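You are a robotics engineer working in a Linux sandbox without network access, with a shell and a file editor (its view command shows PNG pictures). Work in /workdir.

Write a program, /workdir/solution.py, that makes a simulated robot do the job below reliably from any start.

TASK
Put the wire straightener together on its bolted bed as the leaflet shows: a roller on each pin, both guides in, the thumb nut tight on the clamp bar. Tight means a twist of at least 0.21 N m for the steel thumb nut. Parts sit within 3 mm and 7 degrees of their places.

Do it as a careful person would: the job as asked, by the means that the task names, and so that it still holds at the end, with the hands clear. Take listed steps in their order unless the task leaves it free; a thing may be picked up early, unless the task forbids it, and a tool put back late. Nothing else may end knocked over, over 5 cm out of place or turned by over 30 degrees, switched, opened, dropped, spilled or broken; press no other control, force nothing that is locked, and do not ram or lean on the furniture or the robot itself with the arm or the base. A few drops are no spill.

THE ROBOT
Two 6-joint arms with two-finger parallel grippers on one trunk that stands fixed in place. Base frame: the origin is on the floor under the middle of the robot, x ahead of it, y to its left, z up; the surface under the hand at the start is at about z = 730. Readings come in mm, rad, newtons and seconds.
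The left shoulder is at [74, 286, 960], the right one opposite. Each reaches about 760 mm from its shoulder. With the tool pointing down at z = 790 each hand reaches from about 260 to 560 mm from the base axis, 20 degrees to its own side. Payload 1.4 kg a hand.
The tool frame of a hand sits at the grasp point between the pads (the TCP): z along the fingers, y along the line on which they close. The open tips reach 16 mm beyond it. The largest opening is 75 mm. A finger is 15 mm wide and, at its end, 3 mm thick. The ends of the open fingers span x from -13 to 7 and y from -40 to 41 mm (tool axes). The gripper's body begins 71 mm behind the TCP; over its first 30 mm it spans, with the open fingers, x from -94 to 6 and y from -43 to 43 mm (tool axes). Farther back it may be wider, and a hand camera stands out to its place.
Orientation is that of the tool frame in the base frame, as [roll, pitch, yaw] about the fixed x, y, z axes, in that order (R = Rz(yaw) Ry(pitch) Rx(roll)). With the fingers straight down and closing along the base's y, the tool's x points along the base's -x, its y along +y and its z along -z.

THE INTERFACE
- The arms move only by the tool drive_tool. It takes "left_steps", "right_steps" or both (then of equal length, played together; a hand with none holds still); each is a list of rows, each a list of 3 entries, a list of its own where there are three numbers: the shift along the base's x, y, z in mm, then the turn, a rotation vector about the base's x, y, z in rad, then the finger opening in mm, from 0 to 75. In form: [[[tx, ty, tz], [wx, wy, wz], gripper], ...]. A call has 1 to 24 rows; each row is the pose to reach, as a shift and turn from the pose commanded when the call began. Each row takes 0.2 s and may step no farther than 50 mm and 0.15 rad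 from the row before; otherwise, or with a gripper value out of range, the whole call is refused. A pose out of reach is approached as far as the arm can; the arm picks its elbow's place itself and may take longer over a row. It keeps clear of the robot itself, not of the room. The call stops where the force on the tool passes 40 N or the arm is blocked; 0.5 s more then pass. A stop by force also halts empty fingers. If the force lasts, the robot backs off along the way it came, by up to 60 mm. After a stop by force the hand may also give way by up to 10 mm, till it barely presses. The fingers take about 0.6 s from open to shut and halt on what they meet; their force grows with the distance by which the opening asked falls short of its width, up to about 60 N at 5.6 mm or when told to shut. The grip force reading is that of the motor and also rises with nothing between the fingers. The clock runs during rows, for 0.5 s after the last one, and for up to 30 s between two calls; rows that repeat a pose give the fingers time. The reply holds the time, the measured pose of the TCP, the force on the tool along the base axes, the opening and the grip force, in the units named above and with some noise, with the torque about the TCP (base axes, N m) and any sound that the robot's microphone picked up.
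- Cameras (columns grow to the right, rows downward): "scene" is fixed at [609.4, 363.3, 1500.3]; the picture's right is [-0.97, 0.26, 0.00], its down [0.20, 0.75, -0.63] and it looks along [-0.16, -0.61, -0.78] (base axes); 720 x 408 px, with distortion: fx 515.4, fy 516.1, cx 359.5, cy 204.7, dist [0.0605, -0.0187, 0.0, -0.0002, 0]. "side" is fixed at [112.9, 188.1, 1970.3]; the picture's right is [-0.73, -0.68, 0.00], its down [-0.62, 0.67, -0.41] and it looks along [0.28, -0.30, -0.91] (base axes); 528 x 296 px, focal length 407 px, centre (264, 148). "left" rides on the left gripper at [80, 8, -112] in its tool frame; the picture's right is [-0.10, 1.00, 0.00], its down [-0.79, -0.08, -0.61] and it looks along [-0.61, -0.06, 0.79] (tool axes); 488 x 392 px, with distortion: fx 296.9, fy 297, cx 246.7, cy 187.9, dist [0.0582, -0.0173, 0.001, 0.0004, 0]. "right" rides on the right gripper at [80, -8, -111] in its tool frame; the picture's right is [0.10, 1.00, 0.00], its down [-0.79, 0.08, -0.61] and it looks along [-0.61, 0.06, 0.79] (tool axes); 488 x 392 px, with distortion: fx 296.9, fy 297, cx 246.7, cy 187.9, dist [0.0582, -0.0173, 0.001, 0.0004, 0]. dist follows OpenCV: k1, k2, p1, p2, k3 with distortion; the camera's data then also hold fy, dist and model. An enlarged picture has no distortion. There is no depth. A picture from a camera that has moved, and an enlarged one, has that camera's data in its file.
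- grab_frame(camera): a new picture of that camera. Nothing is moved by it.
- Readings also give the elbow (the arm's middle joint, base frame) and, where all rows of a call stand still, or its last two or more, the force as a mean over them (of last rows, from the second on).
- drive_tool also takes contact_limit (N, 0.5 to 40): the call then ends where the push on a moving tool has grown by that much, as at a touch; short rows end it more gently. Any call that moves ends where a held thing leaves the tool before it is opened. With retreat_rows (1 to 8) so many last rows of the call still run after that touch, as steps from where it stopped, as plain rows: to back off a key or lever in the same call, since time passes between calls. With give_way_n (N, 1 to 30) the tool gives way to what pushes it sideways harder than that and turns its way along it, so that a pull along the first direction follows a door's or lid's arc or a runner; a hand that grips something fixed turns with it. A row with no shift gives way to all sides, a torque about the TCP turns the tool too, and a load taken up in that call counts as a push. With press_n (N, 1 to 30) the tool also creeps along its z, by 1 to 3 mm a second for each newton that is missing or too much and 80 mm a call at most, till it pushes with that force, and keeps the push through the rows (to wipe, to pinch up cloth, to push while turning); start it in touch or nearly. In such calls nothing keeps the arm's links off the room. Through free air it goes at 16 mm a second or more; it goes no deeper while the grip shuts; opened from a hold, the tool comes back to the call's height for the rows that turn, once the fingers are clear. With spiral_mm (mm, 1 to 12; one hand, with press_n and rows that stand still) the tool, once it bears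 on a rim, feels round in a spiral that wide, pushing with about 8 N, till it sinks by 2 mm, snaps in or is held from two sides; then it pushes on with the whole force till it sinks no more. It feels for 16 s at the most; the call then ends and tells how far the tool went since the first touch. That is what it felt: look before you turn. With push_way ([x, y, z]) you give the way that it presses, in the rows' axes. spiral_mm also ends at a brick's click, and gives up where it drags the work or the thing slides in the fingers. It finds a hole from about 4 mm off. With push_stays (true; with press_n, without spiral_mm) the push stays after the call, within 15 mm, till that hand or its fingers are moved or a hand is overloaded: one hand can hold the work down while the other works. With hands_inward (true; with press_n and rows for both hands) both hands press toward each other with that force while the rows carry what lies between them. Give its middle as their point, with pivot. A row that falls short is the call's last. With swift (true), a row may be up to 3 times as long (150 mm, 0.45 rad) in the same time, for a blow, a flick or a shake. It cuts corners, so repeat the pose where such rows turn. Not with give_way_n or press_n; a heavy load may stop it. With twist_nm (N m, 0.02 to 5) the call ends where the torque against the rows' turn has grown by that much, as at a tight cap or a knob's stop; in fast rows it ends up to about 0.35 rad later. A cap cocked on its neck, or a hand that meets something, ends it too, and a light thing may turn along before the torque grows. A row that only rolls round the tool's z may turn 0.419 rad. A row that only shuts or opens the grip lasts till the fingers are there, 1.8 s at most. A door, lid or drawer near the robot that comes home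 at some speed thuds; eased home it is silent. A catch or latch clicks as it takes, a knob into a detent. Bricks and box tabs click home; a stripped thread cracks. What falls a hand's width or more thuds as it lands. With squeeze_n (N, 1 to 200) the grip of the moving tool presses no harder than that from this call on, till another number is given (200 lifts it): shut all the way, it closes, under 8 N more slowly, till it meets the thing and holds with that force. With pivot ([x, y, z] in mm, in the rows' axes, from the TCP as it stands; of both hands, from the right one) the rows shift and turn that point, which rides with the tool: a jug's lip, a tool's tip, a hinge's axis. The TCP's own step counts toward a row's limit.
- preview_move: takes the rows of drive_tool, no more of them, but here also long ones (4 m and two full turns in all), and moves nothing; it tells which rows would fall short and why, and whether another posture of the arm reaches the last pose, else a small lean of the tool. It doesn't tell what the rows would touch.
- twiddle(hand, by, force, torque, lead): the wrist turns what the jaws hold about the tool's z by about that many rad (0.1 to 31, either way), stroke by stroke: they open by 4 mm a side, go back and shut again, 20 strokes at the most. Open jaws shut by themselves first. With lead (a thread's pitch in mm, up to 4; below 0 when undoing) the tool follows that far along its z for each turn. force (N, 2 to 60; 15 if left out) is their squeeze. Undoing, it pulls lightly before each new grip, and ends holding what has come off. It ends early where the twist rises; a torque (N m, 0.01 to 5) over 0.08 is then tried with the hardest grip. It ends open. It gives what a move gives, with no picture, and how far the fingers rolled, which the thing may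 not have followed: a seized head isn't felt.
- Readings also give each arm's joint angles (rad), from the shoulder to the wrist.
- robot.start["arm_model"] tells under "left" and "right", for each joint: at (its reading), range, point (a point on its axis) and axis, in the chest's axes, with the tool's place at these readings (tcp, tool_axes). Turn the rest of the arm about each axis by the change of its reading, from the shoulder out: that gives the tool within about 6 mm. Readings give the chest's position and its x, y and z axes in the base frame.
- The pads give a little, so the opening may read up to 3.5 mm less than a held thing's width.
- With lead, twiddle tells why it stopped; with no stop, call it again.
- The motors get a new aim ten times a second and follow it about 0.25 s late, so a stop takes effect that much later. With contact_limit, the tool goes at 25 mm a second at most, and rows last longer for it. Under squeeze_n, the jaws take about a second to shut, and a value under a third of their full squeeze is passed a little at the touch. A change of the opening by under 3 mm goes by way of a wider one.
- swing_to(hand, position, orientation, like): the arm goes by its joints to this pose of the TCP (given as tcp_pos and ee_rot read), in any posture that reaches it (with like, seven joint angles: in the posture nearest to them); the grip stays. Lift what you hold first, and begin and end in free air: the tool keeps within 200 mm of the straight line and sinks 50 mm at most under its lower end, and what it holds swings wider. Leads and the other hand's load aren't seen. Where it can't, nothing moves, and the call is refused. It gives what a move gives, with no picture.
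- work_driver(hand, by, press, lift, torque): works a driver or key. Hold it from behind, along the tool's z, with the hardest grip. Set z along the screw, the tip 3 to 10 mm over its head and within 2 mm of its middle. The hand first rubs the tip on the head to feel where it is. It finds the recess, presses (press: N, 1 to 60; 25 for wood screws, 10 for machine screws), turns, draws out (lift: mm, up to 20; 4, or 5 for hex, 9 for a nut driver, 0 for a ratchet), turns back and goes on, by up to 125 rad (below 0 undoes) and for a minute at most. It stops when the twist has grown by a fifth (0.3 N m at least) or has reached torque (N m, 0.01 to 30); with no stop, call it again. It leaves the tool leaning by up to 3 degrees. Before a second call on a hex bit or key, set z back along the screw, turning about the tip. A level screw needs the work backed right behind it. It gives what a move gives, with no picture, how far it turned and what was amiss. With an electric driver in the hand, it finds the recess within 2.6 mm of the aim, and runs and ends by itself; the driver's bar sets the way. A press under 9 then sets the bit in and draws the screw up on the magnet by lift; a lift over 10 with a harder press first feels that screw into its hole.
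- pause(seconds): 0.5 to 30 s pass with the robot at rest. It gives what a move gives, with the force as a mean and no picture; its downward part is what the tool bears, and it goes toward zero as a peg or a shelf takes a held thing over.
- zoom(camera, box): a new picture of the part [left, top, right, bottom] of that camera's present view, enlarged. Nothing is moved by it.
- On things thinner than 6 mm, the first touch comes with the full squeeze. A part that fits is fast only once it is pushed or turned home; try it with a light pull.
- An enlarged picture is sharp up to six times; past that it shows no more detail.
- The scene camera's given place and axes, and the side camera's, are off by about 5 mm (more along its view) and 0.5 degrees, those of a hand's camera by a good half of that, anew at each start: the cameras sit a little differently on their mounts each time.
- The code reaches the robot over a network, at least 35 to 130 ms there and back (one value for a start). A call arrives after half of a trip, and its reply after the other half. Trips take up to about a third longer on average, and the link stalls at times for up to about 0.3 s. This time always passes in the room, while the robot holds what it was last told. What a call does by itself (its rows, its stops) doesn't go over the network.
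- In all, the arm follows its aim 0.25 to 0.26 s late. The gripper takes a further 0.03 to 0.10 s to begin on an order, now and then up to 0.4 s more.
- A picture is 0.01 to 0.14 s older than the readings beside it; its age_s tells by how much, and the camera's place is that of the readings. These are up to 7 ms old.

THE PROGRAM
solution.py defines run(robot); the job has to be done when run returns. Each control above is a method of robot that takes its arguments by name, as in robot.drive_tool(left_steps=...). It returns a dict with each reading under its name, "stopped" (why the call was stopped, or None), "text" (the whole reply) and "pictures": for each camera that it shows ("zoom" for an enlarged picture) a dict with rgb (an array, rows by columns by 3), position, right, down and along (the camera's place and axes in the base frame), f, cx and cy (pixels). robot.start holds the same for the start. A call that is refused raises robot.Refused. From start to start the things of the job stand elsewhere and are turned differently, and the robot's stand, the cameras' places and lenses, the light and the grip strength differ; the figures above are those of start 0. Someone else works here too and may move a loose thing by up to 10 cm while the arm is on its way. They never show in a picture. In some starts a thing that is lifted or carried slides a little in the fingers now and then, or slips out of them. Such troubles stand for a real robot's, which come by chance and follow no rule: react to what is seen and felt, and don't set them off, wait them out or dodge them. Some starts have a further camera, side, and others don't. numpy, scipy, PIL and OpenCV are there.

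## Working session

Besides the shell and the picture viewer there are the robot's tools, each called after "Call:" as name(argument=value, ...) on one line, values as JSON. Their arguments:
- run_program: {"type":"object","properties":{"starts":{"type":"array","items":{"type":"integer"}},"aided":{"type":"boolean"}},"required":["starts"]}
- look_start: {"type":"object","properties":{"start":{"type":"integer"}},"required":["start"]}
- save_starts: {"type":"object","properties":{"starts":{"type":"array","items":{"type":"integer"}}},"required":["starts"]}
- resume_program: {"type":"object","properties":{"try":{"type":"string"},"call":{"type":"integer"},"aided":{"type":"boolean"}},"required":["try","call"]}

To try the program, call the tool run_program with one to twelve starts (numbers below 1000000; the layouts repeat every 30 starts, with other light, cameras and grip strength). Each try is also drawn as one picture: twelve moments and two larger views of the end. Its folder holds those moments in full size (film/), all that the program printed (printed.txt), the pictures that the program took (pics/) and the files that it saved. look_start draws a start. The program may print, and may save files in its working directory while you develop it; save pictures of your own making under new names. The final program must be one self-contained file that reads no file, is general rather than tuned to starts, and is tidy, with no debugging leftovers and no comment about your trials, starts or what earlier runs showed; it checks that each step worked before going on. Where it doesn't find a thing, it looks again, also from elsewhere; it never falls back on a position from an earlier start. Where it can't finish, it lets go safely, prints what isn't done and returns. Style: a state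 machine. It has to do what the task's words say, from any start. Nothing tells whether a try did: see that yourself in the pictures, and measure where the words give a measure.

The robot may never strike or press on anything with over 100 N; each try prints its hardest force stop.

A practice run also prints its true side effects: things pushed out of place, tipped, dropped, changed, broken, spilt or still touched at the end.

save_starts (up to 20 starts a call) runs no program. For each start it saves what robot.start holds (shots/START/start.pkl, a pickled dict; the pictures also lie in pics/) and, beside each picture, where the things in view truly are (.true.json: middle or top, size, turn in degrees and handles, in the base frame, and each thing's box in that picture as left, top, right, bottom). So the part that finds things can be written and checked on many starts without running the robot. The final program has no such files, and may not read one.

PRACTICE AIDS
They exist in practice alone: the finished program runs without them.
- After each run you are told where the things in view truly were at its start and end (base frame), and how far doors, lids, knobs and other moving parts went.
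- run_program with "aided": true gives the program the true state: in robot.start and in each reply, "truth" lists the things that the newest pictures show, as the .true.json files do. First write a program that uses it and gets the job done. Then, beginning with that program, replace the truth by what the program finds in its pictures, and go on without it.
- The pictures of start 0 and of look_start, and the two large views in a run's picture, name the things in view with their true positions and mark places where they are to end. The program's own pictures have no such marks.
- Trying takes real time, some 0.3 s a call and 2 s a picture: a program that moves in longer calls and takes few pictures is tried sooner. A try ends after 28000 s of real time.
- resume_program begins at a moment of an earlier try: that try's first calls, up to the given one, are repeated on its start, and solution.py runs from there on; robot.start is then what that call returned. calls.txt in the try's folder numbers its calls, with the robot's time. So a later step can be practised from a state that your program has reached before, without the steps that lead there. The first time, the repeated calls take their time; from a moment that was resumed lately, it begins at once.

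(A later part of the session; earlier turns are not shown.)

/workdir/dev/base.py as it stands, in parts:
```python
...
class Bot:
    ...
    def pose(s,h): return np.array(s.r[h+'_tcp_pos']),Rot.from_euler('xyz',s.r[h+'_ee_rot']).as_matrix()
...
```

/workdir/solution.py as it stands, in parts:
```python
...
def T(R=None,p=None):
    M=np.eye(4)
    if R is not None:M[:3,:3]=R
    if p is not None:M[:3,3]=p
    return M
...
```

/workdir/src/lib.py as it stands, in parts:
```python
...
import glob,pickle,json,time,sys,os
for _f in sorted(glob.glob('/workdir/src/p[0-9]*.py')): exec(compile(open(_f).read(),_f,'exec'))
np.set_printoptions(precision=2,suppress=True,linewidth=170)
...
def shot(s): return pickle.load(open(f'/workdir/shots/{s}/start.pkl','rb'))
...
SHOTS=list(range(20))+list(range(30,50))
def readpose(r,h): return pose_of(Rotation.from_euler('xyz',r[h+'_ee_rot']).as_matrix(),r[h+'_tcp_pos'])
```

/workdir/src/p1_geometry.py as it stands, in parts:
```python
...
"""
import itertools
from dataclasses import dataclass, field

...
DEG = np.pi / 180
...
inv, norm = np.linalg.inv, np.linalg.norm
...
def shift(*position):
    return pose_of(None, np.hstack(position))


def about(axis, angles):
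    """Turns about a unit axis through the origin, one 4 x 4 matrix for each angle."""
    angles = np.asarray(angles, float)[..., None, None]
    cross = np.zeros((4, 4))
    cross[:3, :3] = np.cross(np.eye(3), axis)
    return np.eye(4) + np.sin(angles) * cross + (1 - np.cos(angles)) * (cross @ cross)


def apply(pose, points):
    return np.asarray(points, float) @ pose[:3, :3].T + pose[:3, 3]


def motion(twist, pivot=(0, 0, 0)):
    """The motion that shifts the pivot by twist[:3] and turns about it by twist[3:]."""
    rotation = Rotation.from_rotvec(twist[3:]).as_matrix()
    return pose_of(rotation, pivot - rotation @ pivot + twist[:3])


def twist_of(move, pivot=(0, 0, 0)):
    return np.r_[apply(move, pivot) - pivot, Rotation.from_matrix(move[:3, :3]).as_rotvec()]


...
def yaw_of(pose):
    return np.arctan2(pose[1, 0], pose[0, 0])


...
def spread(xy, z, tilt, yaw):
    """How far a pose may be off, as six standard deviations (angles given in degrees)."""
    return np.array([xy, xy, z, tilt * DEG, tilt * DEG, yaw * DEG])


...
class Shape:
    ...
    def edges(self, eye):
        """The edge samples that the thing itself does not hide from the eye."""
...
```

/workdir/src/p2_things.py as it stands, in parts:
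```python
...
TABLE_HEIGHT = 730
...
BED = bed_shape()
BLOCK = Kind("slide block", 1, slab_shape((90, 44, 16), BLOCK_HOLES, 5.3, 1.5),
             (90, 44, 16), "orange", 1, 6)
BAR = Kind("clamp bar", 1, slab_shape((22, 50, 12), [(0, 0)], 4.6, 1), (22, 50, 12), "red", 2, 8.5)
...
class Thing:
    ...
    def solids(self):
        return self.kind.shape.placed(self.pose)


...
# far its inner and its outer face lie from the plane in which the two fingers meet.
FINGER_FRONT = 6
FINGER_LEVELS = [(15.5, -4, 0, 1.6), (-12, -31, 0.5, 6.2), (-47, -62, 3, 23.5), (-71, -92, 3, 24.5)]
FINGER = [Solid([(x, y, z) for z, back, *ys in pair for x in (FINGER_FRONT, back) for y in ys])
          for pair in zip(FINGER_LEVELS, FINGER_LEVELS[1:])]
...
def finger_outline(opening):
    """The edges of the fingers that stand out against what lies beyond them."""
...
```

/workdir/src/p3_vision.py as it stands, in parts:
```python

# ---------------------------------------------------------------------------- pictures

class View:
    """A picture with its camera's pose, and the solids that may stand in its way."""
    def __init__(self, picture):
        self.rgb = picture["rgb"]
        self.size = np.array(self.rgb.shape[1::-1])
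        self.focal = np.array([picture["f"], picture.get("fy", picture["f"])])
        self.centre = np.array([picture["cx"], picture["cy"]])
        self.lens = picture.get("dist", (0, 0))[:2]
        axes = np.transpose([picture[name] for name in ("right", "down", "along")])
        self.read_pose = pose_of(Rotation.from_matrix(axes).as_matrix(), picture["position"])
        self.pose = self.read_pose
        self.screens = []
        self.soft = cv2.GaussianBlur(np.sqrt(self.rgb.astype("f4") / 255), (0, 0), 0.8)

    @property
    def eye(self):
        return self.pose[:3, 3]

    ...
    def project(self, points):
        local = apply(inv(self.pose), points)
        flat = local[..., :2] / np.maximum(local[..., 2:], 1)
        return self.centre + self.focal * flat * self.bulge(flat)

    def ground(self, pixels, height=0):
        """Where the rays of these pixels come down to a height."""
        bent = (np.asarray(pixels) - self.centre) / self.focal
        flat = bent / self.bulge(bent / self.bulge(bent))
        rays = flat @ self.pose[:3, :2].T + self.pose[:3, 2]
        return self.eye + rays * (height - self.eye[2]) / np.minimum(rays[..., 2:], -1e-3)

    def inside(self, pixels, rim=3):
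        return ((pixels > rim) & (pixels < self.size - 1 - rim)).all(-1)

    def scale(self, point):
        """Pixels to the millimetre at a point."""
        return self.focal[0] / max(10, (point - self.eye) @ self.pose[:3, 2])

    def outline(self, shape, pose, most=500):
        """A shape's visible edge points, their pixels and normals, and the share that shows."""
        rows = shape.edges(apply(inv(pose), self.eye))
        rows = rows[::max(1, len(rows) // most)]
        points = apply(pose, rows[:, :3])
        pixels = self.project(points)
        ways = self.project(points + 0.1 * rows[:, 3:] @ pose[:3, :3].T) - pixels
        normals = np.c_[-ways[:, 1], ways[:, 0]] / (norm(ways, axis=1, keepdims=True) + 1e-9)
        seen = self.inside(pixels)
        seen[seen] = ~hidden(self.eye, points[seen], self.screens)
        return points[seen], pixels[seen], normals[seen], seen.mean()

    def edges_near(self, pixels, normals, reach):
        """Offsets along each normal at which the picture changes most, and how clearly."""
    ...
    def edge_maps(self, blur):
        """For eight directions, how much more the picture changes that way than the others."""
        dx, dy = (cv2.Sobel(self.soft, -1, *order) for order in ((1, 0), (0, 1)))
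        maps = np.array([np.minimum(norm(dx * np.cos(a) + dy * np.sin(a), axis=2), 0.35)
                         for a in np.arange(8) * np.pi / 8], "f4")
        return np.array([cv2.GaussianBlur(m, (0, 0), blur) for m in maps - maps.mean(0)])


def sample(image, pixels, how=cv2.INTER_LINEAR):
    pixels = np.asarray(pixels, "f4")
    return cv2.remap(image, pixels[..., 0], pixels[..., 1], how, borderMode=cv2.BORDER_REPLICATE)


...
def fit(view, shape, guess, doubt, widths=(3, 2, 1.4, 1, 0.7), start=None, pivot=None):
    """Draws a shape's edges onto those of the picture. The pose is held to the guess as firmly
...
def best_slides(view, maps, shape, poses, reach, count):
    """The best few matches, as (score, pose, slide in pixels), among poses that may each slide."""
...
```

View /tmp/a.png

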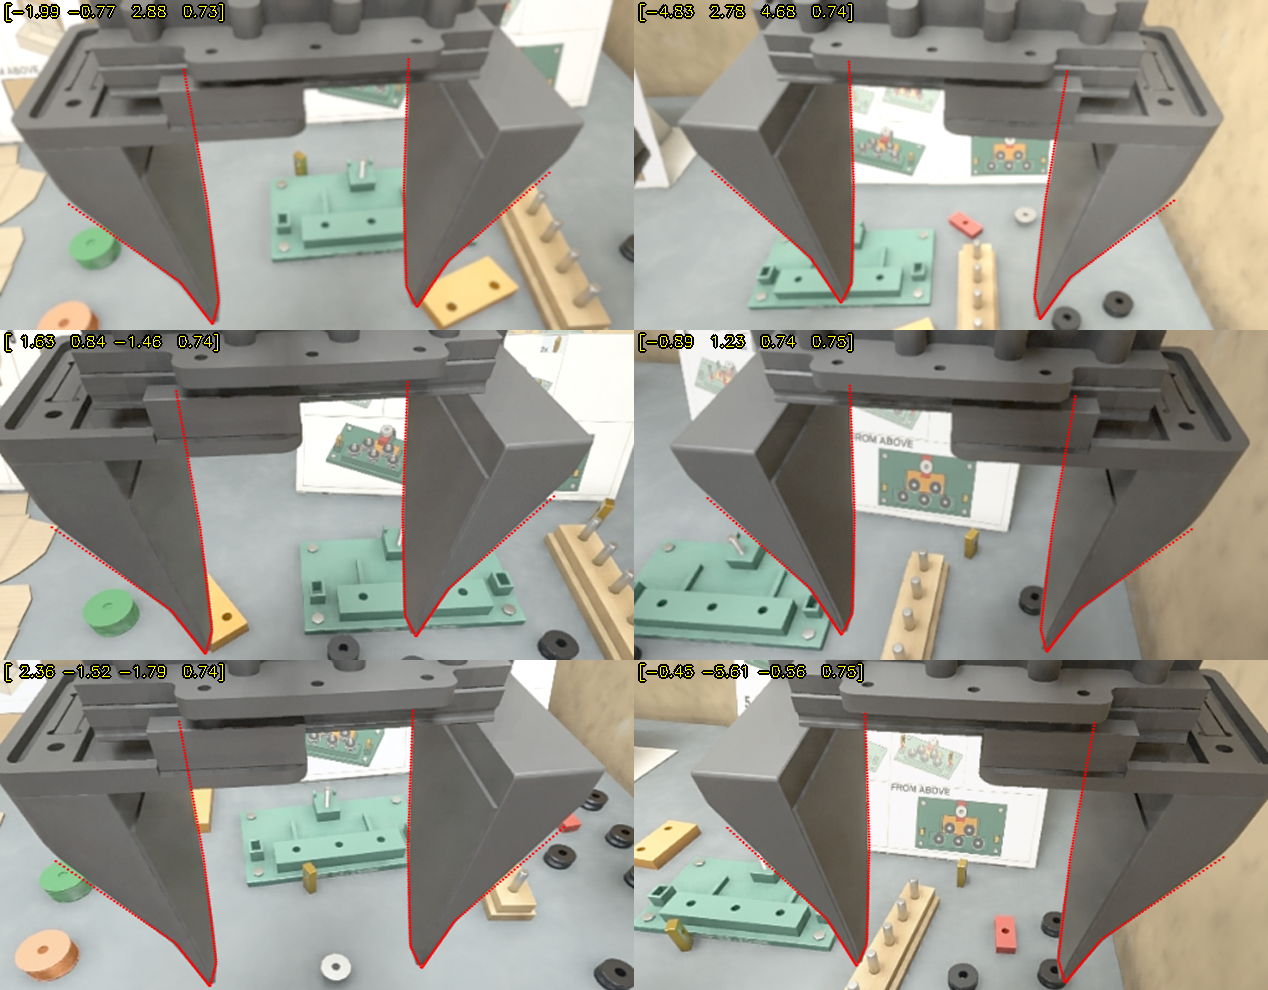

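```bash
cat > /tmp/t2.py <<'E'
import sys;sys.path.insert(0,'/workdir/src')
from lib import *
from scipy.optimize import least_squares
def pts(p,op):
    tz,tb,to,mz,mb,mi,mo,bb,bi,bo=p
    lv=[(tz,tb,0,to),(mz,mb,mi,mo),(-47,bb,bi,bo)];P=[];Tn=[]
    for side in(-1,1):
        fr=np.array([(6,side*(op/2+o),z) for z,b,i,o in lv]);bk=np.array([(b,side*(op/2+i),z) for z,b,i,o in lv])
        for a,b,n,t1 in((fr[0],fr[1],16,1),(fr[1],fr[2],12,.65),(bk[0],bk[1],16,1),(bk[1],bk[2],8,.4),(fr[0],bk[0],4,1)):
            s=(np.arange(n)[:,None]+.5)/n*t1;P.append(a+(b-a)*s);Tn.append(np.tile(b-a,(n,1)))
    return np.vstack(P),np.vstack(Tn)
p=np.array([15.5,-4,1.6,-12,-31,.5,6.2,-62,3,23.5]);p0=p.copy();D=[]
for s in SHOTS:
    d=shot(s)
    for h in('left','right'):
        v=View(d['pictures'][h]);v.pose=inv(readpose(d,h))@v.read_pose;o=finger_outline(75)
        sl=best_slides(v,v.edge_maps(1.5),o,[np.eye(4)],20,1)[0]
        f=fit(v,o,np.eye(4),spread(4,4,.3,.3),(3,2,2,1.4,1),shift(v.pose[:3,:2]@sl[2]/v.scale(np.zeros(3))));D.append([v,twist_of(f.pose)])
sg=spread(2.5,2.5,.3,.3)
for it in range(8):
    H=np.diag(np.full(10,.1));g=.1*(p-p0);keep=[];rms=[]
    for d in D:
        v,x=d;P,Tn=pts(p,75);M=motion(x);uv=v.project(apply(M,P));t=v.project(apply(M,P+1e-3*Tn))-uv;n=np.c_[-t[:,1],t[:,0]]/norm(t,axis=1)[:,None]
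        off,cl=v.edges_near(uv,n,3);k=(cl*np.exp(-off**2/8)).argmax(1);o=off[np.arange(len(k)),k];w=cl[np.arange(len(k)),k]/(1+o**2/.5)*v.inside(uv)
        F=lambda pp,xx:((v.project(apply(motion(xx),pts(pp,75)[0]))-uv)*n).sum(1)-o
        r=F(p,x);A=np.array([(F(p+e*1e-2,x)-r)/1e-2 for e in np.eye(10)]).T;B=np.array([(F(p,x+e*1e-4)-r)/1e-4 for e in np.eye(6)]).T
        w=w*4;Hx=inv(B.T@(B*w[:,None])+np.diag(sg**-2.));gx=B.T@(w*r)+x/sg**2;C=A.T@(B*w[:,None])
        H+=A.T@(A*w[:,None])-C@Hx@C.T;g+=A.T@(w*r)-C@Hx@gx;keep.append((Hx,gx,C));rms.append(np.median(abs(o)))
    dp=-np.linalg.solve(H,g);p=p+dp
    for d,(Hx,gx,C) in zip(D,keep):d[1]=d[1]-Hx@(gx+C.T@dp)
    xs=np.array([d[1] for d in D]);print(p,np.mean(rms).round(2),xs.mean(0)[:3],xs.std(0)[:3],xs.std(0)[3:]/DEG)
E
python3 /tmp/t2.py
```

```text
[ 16.94  -4.94   1.86 -11.96 -28.79   0.39   7.09 -62.72   3.5   21.73] 0.71 [ 0.75 -0.11 -0.  ] [2.41 2.24 2.51] [0.16 0.16 0.14]
[ 17.07  -5.28   1.71 -12.3  -28.43   0.25   7.11 -62.23   3.42  21.54] 0.15 [ 0.89 -0.1   0.  ] [2.4  2.24 2.5 ] [0.15 0.16 0.17]
[ 17.13  -5.36   1.66 -12.4  -28.47   0.23   7.1  -62.34   3.45  21.49] 0.14 [ 0.93 -0.1   0.  ] [2.4  2.24 2.5 ] [0.15 0.16 0.17]
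[ 17.18  -5.34   1.64 -12.41 -28.51   0.24   7.11 -62.37   3.45  21.49] 0.14 [ 0.92 -0.09  0.  ] [2.4  2.24 2.5 ] [0.15 0.17 0.16]
[ 17.2   -5.34   1.64 -12.44 -28.54   0.24   7.12 -62.35   3.45  21.5 ] 0.14 [ 0.92 -0.09  0.  ] [2.4  2.24 2.5 ] [0.15 0.17 0.17]
[ 17.21  -5.33   1.63 -12.45 -28.53   0.24   7.12 -62.32   3.44  21.49] 0.14 [ 0.93 -0.1   0.  ] [2.4  2.24 2.5 ] [0.15 0.17 0.17]
[ 17.23  -5.32   1.63 -12.44 -28.54   0.25   7.12 -62.29   3.43  21.5 ] 0.14 [ 0.92 -0.09  0.  ] [2.4  2.24 2.5 ] [0.15 0.17 0.16]
[ 17.23  -5.31   1.63 -12.45 -28.53   0.24   7.12 -62.32   3.44  21.5 ] 0.14 [ 0.92 -0.09  0.  ] [2.4  2.24 2.5 ] [0.15 0.17 0.17]
```

```bash
cd /workdir/src; python3 - <<'E'
s=open('p2_things.py').read()
s=s.replace('''FINGER_FRONT = 6
FINGER_LEVELS = [(15.5, -4, 0, 1.6), (-12, -31, 0.5, 6.2), (-47, -62, 3, 23.5), (-71, -92, 3, 24.5)]
''','''FINGER_FRONT = 6.9
FINGER_LEVELS = [(17.2, -4.4, 0, 1.63), (-12.45, -27.6, 0.24, 7.1), (-30, -44.8, 1.85, 14.4),
                 (-52, -68, 3, 24.5), (-71, -92, 3, 24.5)]
''')
open('p2_things.py','w').write(s)
s=open('p3_vision.py').read()
s=s.replace('''        self.soft = cv2.GaussianBlur(np.sqrt(self.rgb.astype("f4") / 255), (0, 0), 0.8)

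    @property
''','''        self.table = np.ones(3)
        self.soft = softened(self.rgb)

    def excerpt(self, point, radius, scale):
        """The part of the picture round a point, at no more than so many pixels to the mm."""
        part = copy.copy(self)
        factor = min(1, scale / self.scale(point))
        half = int(radius * self.scale(point) * factor) + 4
        corner = self.project(point) * factor - half
        smooth = cv2.GaussianBlur(self.rgb, (0, 0), max(0.1, 0.45 / factor - 0.3))
        part.rgb = cv2.warpAffine(smooth, np.c_[np.eye(2) * factor, -corner], (2 * half, 2 * half),
                                  borderMode=cv2.BORDER_REPLICATE)
        part.size, part.soft = np.array([2 * half, 2 * half]), softened(part.rgb)
        part.focal, part.centre = self.focal * factor, self.centre * factor - corner
        return part

    @property
''')
s=s.replace('''def sample(image''','''def softened(rgb):
    return cv2.GaussianBlur(np.sqrt(rgb.astype("f4") / 255), (0, 0), 0.8)


def sample(image''')
s=s.replace('''    def outline(self, shape, pose, most=500):''','''    def box_round(self, points, most=6):
        """The box for an enlarged picture that shows all of these points."""
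        pixels = self.project(points)
        low, high = pixels.min(0), pixels.max(0)
        half = self.size / 2 * np.clip(((high - low) / self.size).max(), 1 / most, 1)
        middle = np.clip((low + high) / 2, half, self.size - half)
        return [int(round(value)) for value in (*(middle - half), *(middle + half))]

    def outline(self, shape, pose, most=500):''')
open('p3_vision.py','w').write(s)
s=open('p1_geometry.py').read()
s=s.replace("import itertools\n","import copy\nimport itertools\n")
open('p1_geometry.py','w').write(s)
E
cat > p4_finding.py <<'E'


# ---------------------------------------------------------------------------- finding things

def grid(xs, ys, step, height=0):
    """Points of a level grid, with x along the first index."""
    x, y = np.meshgrid(np.arange(*xs, step), np.arange(*ys, step), indexing="ij")
    return np.stack([x, y, np.full(x.shape, height)], -1).astype(float)


def ramp(values, low, high):
    return np.clip((values - low) / (high - low), 0, 1)


def likeness(colour, rgb, table):
    """How much, from 0 to 1, pixels look like a colour, taking the table for a middle grey."""
    red, green, blue = np.moveaxis(np.log((rgb + 6.0) / (table + 6.0)), -1, 0)
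    light, warmth = (red + green + blue) / 3, red - blue
    tint = np.hypot(red - green, green - blue)
    if colour == "table":
        return ramp(tint, 0.16, 0.08) * ramp(light, -0.85, -0.65)
    if colour == "green":
        return ramp(green - (red + blue) / 2, 0.08, 0.16) * ramp(green - red, 0.05, 0.15)
    if colour == "black":
        return ramp(light, -0.3, -0.7) * ramp(tint, 0.5, 0.3)
    if colour == "grey":
        return ramp(tint, 0.45, 0.25) * ramp(light, -1.1, -0.7)
    if colour == "red":
        return ramp(red - green, 0.25, 0.45) * ramp(red - 2 * green + blue, 0.05, 0.3)
    if colour == "yellow":
        return ramp(warmth, 0.12, 0.3) * ramp(green - blue, 0.08, 0.2)
    return ramp(tint, 0.12, 0.25)


def find_bed(view):
    """The bed's pose in the frame that the view's pose is given in, by its colour and edges."""
    step = 4
    points = grid((100, 900), (-600, 600), step, TABLE_HEIGHT + 14)
    pixels = view.project(points)
    colours, seen = sample(view.rgb, pixels), view.inside(pixels)
    near = seen & (norm(points[..., :2] - (450, 0), axis=-1) < 300)
    green = (likeness("green", colours, np.median(colours[near], 0)) * seen).astype("f4")
    cells, best = grid((-160, 161), (-160, 161), step), (-np.inf,)
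    for yaw in np.arange(0, 180, 4) * DEG:
        beyond = (abs(apply(about(Z, -yaw), cells)[..., :2]) - (65, 115)).max(-1)
        match = cv2.filter2D(green, -1, (beyond < 0) - 1.5 * ((beyond > 8) & (beyond < 22)))
        if match.max() > best[0]:
            best = match.max(), points[np.unravel_index(match.argmax(), match.shape)], yaw
    _, centre, yaw = best
    poses = [shift(centre[:2], TABLE_HEIGHT) @ about(Z, yaw + (half + nudge) * DEG)
             for half in (0, 180) for nudge in (-4, -2, 0, 2, 4)]
    fits = [fit(view, BED, slid(view, pose, slide), spread(10, 6, 0.5, 3), (2, 1.4, 1, 0.7))
            for _, pose, slide in best_slides(view, view.edge_maps(1), BED, poses, 12, 4)]
    return max(fits, key=lambda found: found.support)


def slid(view, pose, slide):
    """The pose, moved over the table so that its picture slides by so many pixels."""
    centre = pose[:3, 3]
    return shift(view.ground(view.project(centre) + slide, centre[2]) - centre) @ pose


def tile_boxes(view, points):
    """Overlapping boxes for enlarged pictures that together show these points in detail."""
    pixels = view.project(points)
    pixels = pixels[view.inside(pixels)]
    size = view.size / np.clip(1.3 / view.scale(np.zeros(3)), 2, 4)
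    low, high = pixels.min(0), np.maximum(pixels.max(0) - size, pixels.min(0))
    overlap = 60 * view.scale(np.zeros(3))
    counts = np.ceil((high - low) / (size - overlap)).astype(int) + 1
    corners = itertools.product(*[np.linspace(*ends) for ends in zip(low, high, counts)])
    corners = [np.minimum(corner, view.size - size) for corner in corners]
    return [[int(value) for value in (*corner, *(corner + size))] for corner in corners
            if (abs(pixels - corner - size / 2) < size / 2 - overlap / 3).all(1).any()]
E
sed -i 's/"orange"/"yellow"/; s/"brass"/"yellow"/; s/"wood"/"yellow"/' p2_things.py
cat > /tmp/t3.py <<'E'
import sys;sys.path.insert(0,'/workdir/src')
from lib import *
B={}
for s in SHOTS:
    t=time.time();v=View(shot(s)['pictures']['scene']);f=find_bed(v);B[s]=f.pose
    v.pose=inv(f.pose)@v.read_pose
    print(s,f.pose[:3,3],round(yaw_of(f.pose)/DEG,1),round(f.support,2),len(tile_boxes(v,grid((-310,230),(-450,330),20).reshape(-1,3))),round(time.time()-t,1),end=' | ' if s%2==0 else '\n')
pickle.dump(B,open('/workdir/dev/beds.pkl','wb'))
E
python3 /tmp/t3.py
```

```text
0 [519.19 -17.88 728.33] -0.3 0.81 4 0.3 | 1 [473.19 -21.99 731.93] 0.5 0.8 6 0.3
2 [520.38 -26.54 727.84] -0.1 0.76 6 0.3 | 3 [520.13 -14.92 733.12] 0.1 0.8 4 0.3
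4 [526.62 -64.83 724.65] 0.1 0.82 4 0.3 | 5 [560.64 -19.   732.2 ] 0.4 0.8 4 0.3
6 [582.65 -22.99 732.21] 0.4 0.8 6 0.3 | 7 [572.01 -29.66 737.55] 0.5 0.79 6 0.3
8 [518.83 -64.38 727.78] 0.1 0.81 4 0.3 | 9 [422.33 251.04 725.32] 44.9 0.8 6 0.3
10 [461.4  -16.16 735.8 ] -0.2 0.8 4 0.3 | 11 [479.68 -30.55 737.22] 0.3 0.81 6 0.3
12 [531.91 -16.73 730.99] 0.3 0.83 4 0.3 | 13 [563.21 -19.42 730.75] 0.2 0.81 4 0.3
14 [579.27 -18.96 728.96] 0.1 0.83 6 0.3 | 15 [557.37 -17.9  729.  ] -0.7 0.78 6 0.3
16 [564.11 -81.86 723.19] -0.5 0.78 4 0.3 | 17 [524.79 -86.83 730.43] 0.3 0.81 6 0.3
18 [570.09 -33.04 726.15] -0.1 0.8 4 0.3 | 19 [481.63 -30.44 738.48] 0.5 0.8 6 0.3
30 [518.08 -18.34 735.85] 0.1 0.82 4 0.3 | 31 [461.49 -36.31 731.98] -0.2 0.74 6 0.2
32 [512.72 -21.52 728.12] -0.2 0.81 6 0.3 | 33 [511.8  -27.29 726.7 ] -0.2 0.8 4 0.3
34 [521.96 -64.21 727.8 ] 0.1 0.81 4 0.3 | 35 [565.5  -18.85 726.86] -0.0 0.82 6 0.3
36 [568.16 -32.43 730.69] -0.5 0.78 6 0.3 | 37 [571.58 -13.97 727.23] 0.2 0.78 4 0.3
38 [532.07 -73.43 727.96] -0.1 0.79 6 0.3 | 39 [417.36 257.62 732.92] 46.2 0.75 6 0.3
40 [474.36 -24.09 734.13] 0.1 0.79 4 0.3 | 41 [469.25 -22.47 731.64] 0.0 0.78 6 0.3
42 [526.52 -15.09 735.76] -0.2 0.82 4 0.3 | 43 [565.78 -18.89 726.15] -0.3 0.82 6 0.3
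44 [569.1  -29.86 728.99] -0.1 0.82 6 0.2 | 45 [565.85 -26.03 732.96] 0.1 0.8 6 0.2
46 [575.98 -60.3  725.49] 0.2 0.82 6 0.2 | 47 [517.15 -71.33 717.25] -0.1 0.8 4 0.2
48 [569.73 -25.26 731.82] 0.3 0.8 6 0.3 | 49 [475.51 -29.38 734.81] -0.1 0.81 4 0.3
```

```bash
cd /workdir/src; cat > /tmp/collect.py <<'E'


def run(robot):
    import pickle
    v=View(robot.start['pictures']['scene']);f=find_bed(v);v.pose=inv(f.pose)@v.read_pose
    out=[robot.start['pictures']['scene']]
    for box in [v.box_round(BED.solids[0].corners*1.2)]+tile_boxes(v,grid((-310,230),(-450,330),20).reshape(-1,3)):
        out.append(robot.zoom(camera='scene',box=box)['pictures']['zoom'])
    pickle.dump(out,open('tiles.pkl','wb'))
E
cat p[1-4]*.py /tmp/collect.py > ../solution.py
```

```text
(no output)
```

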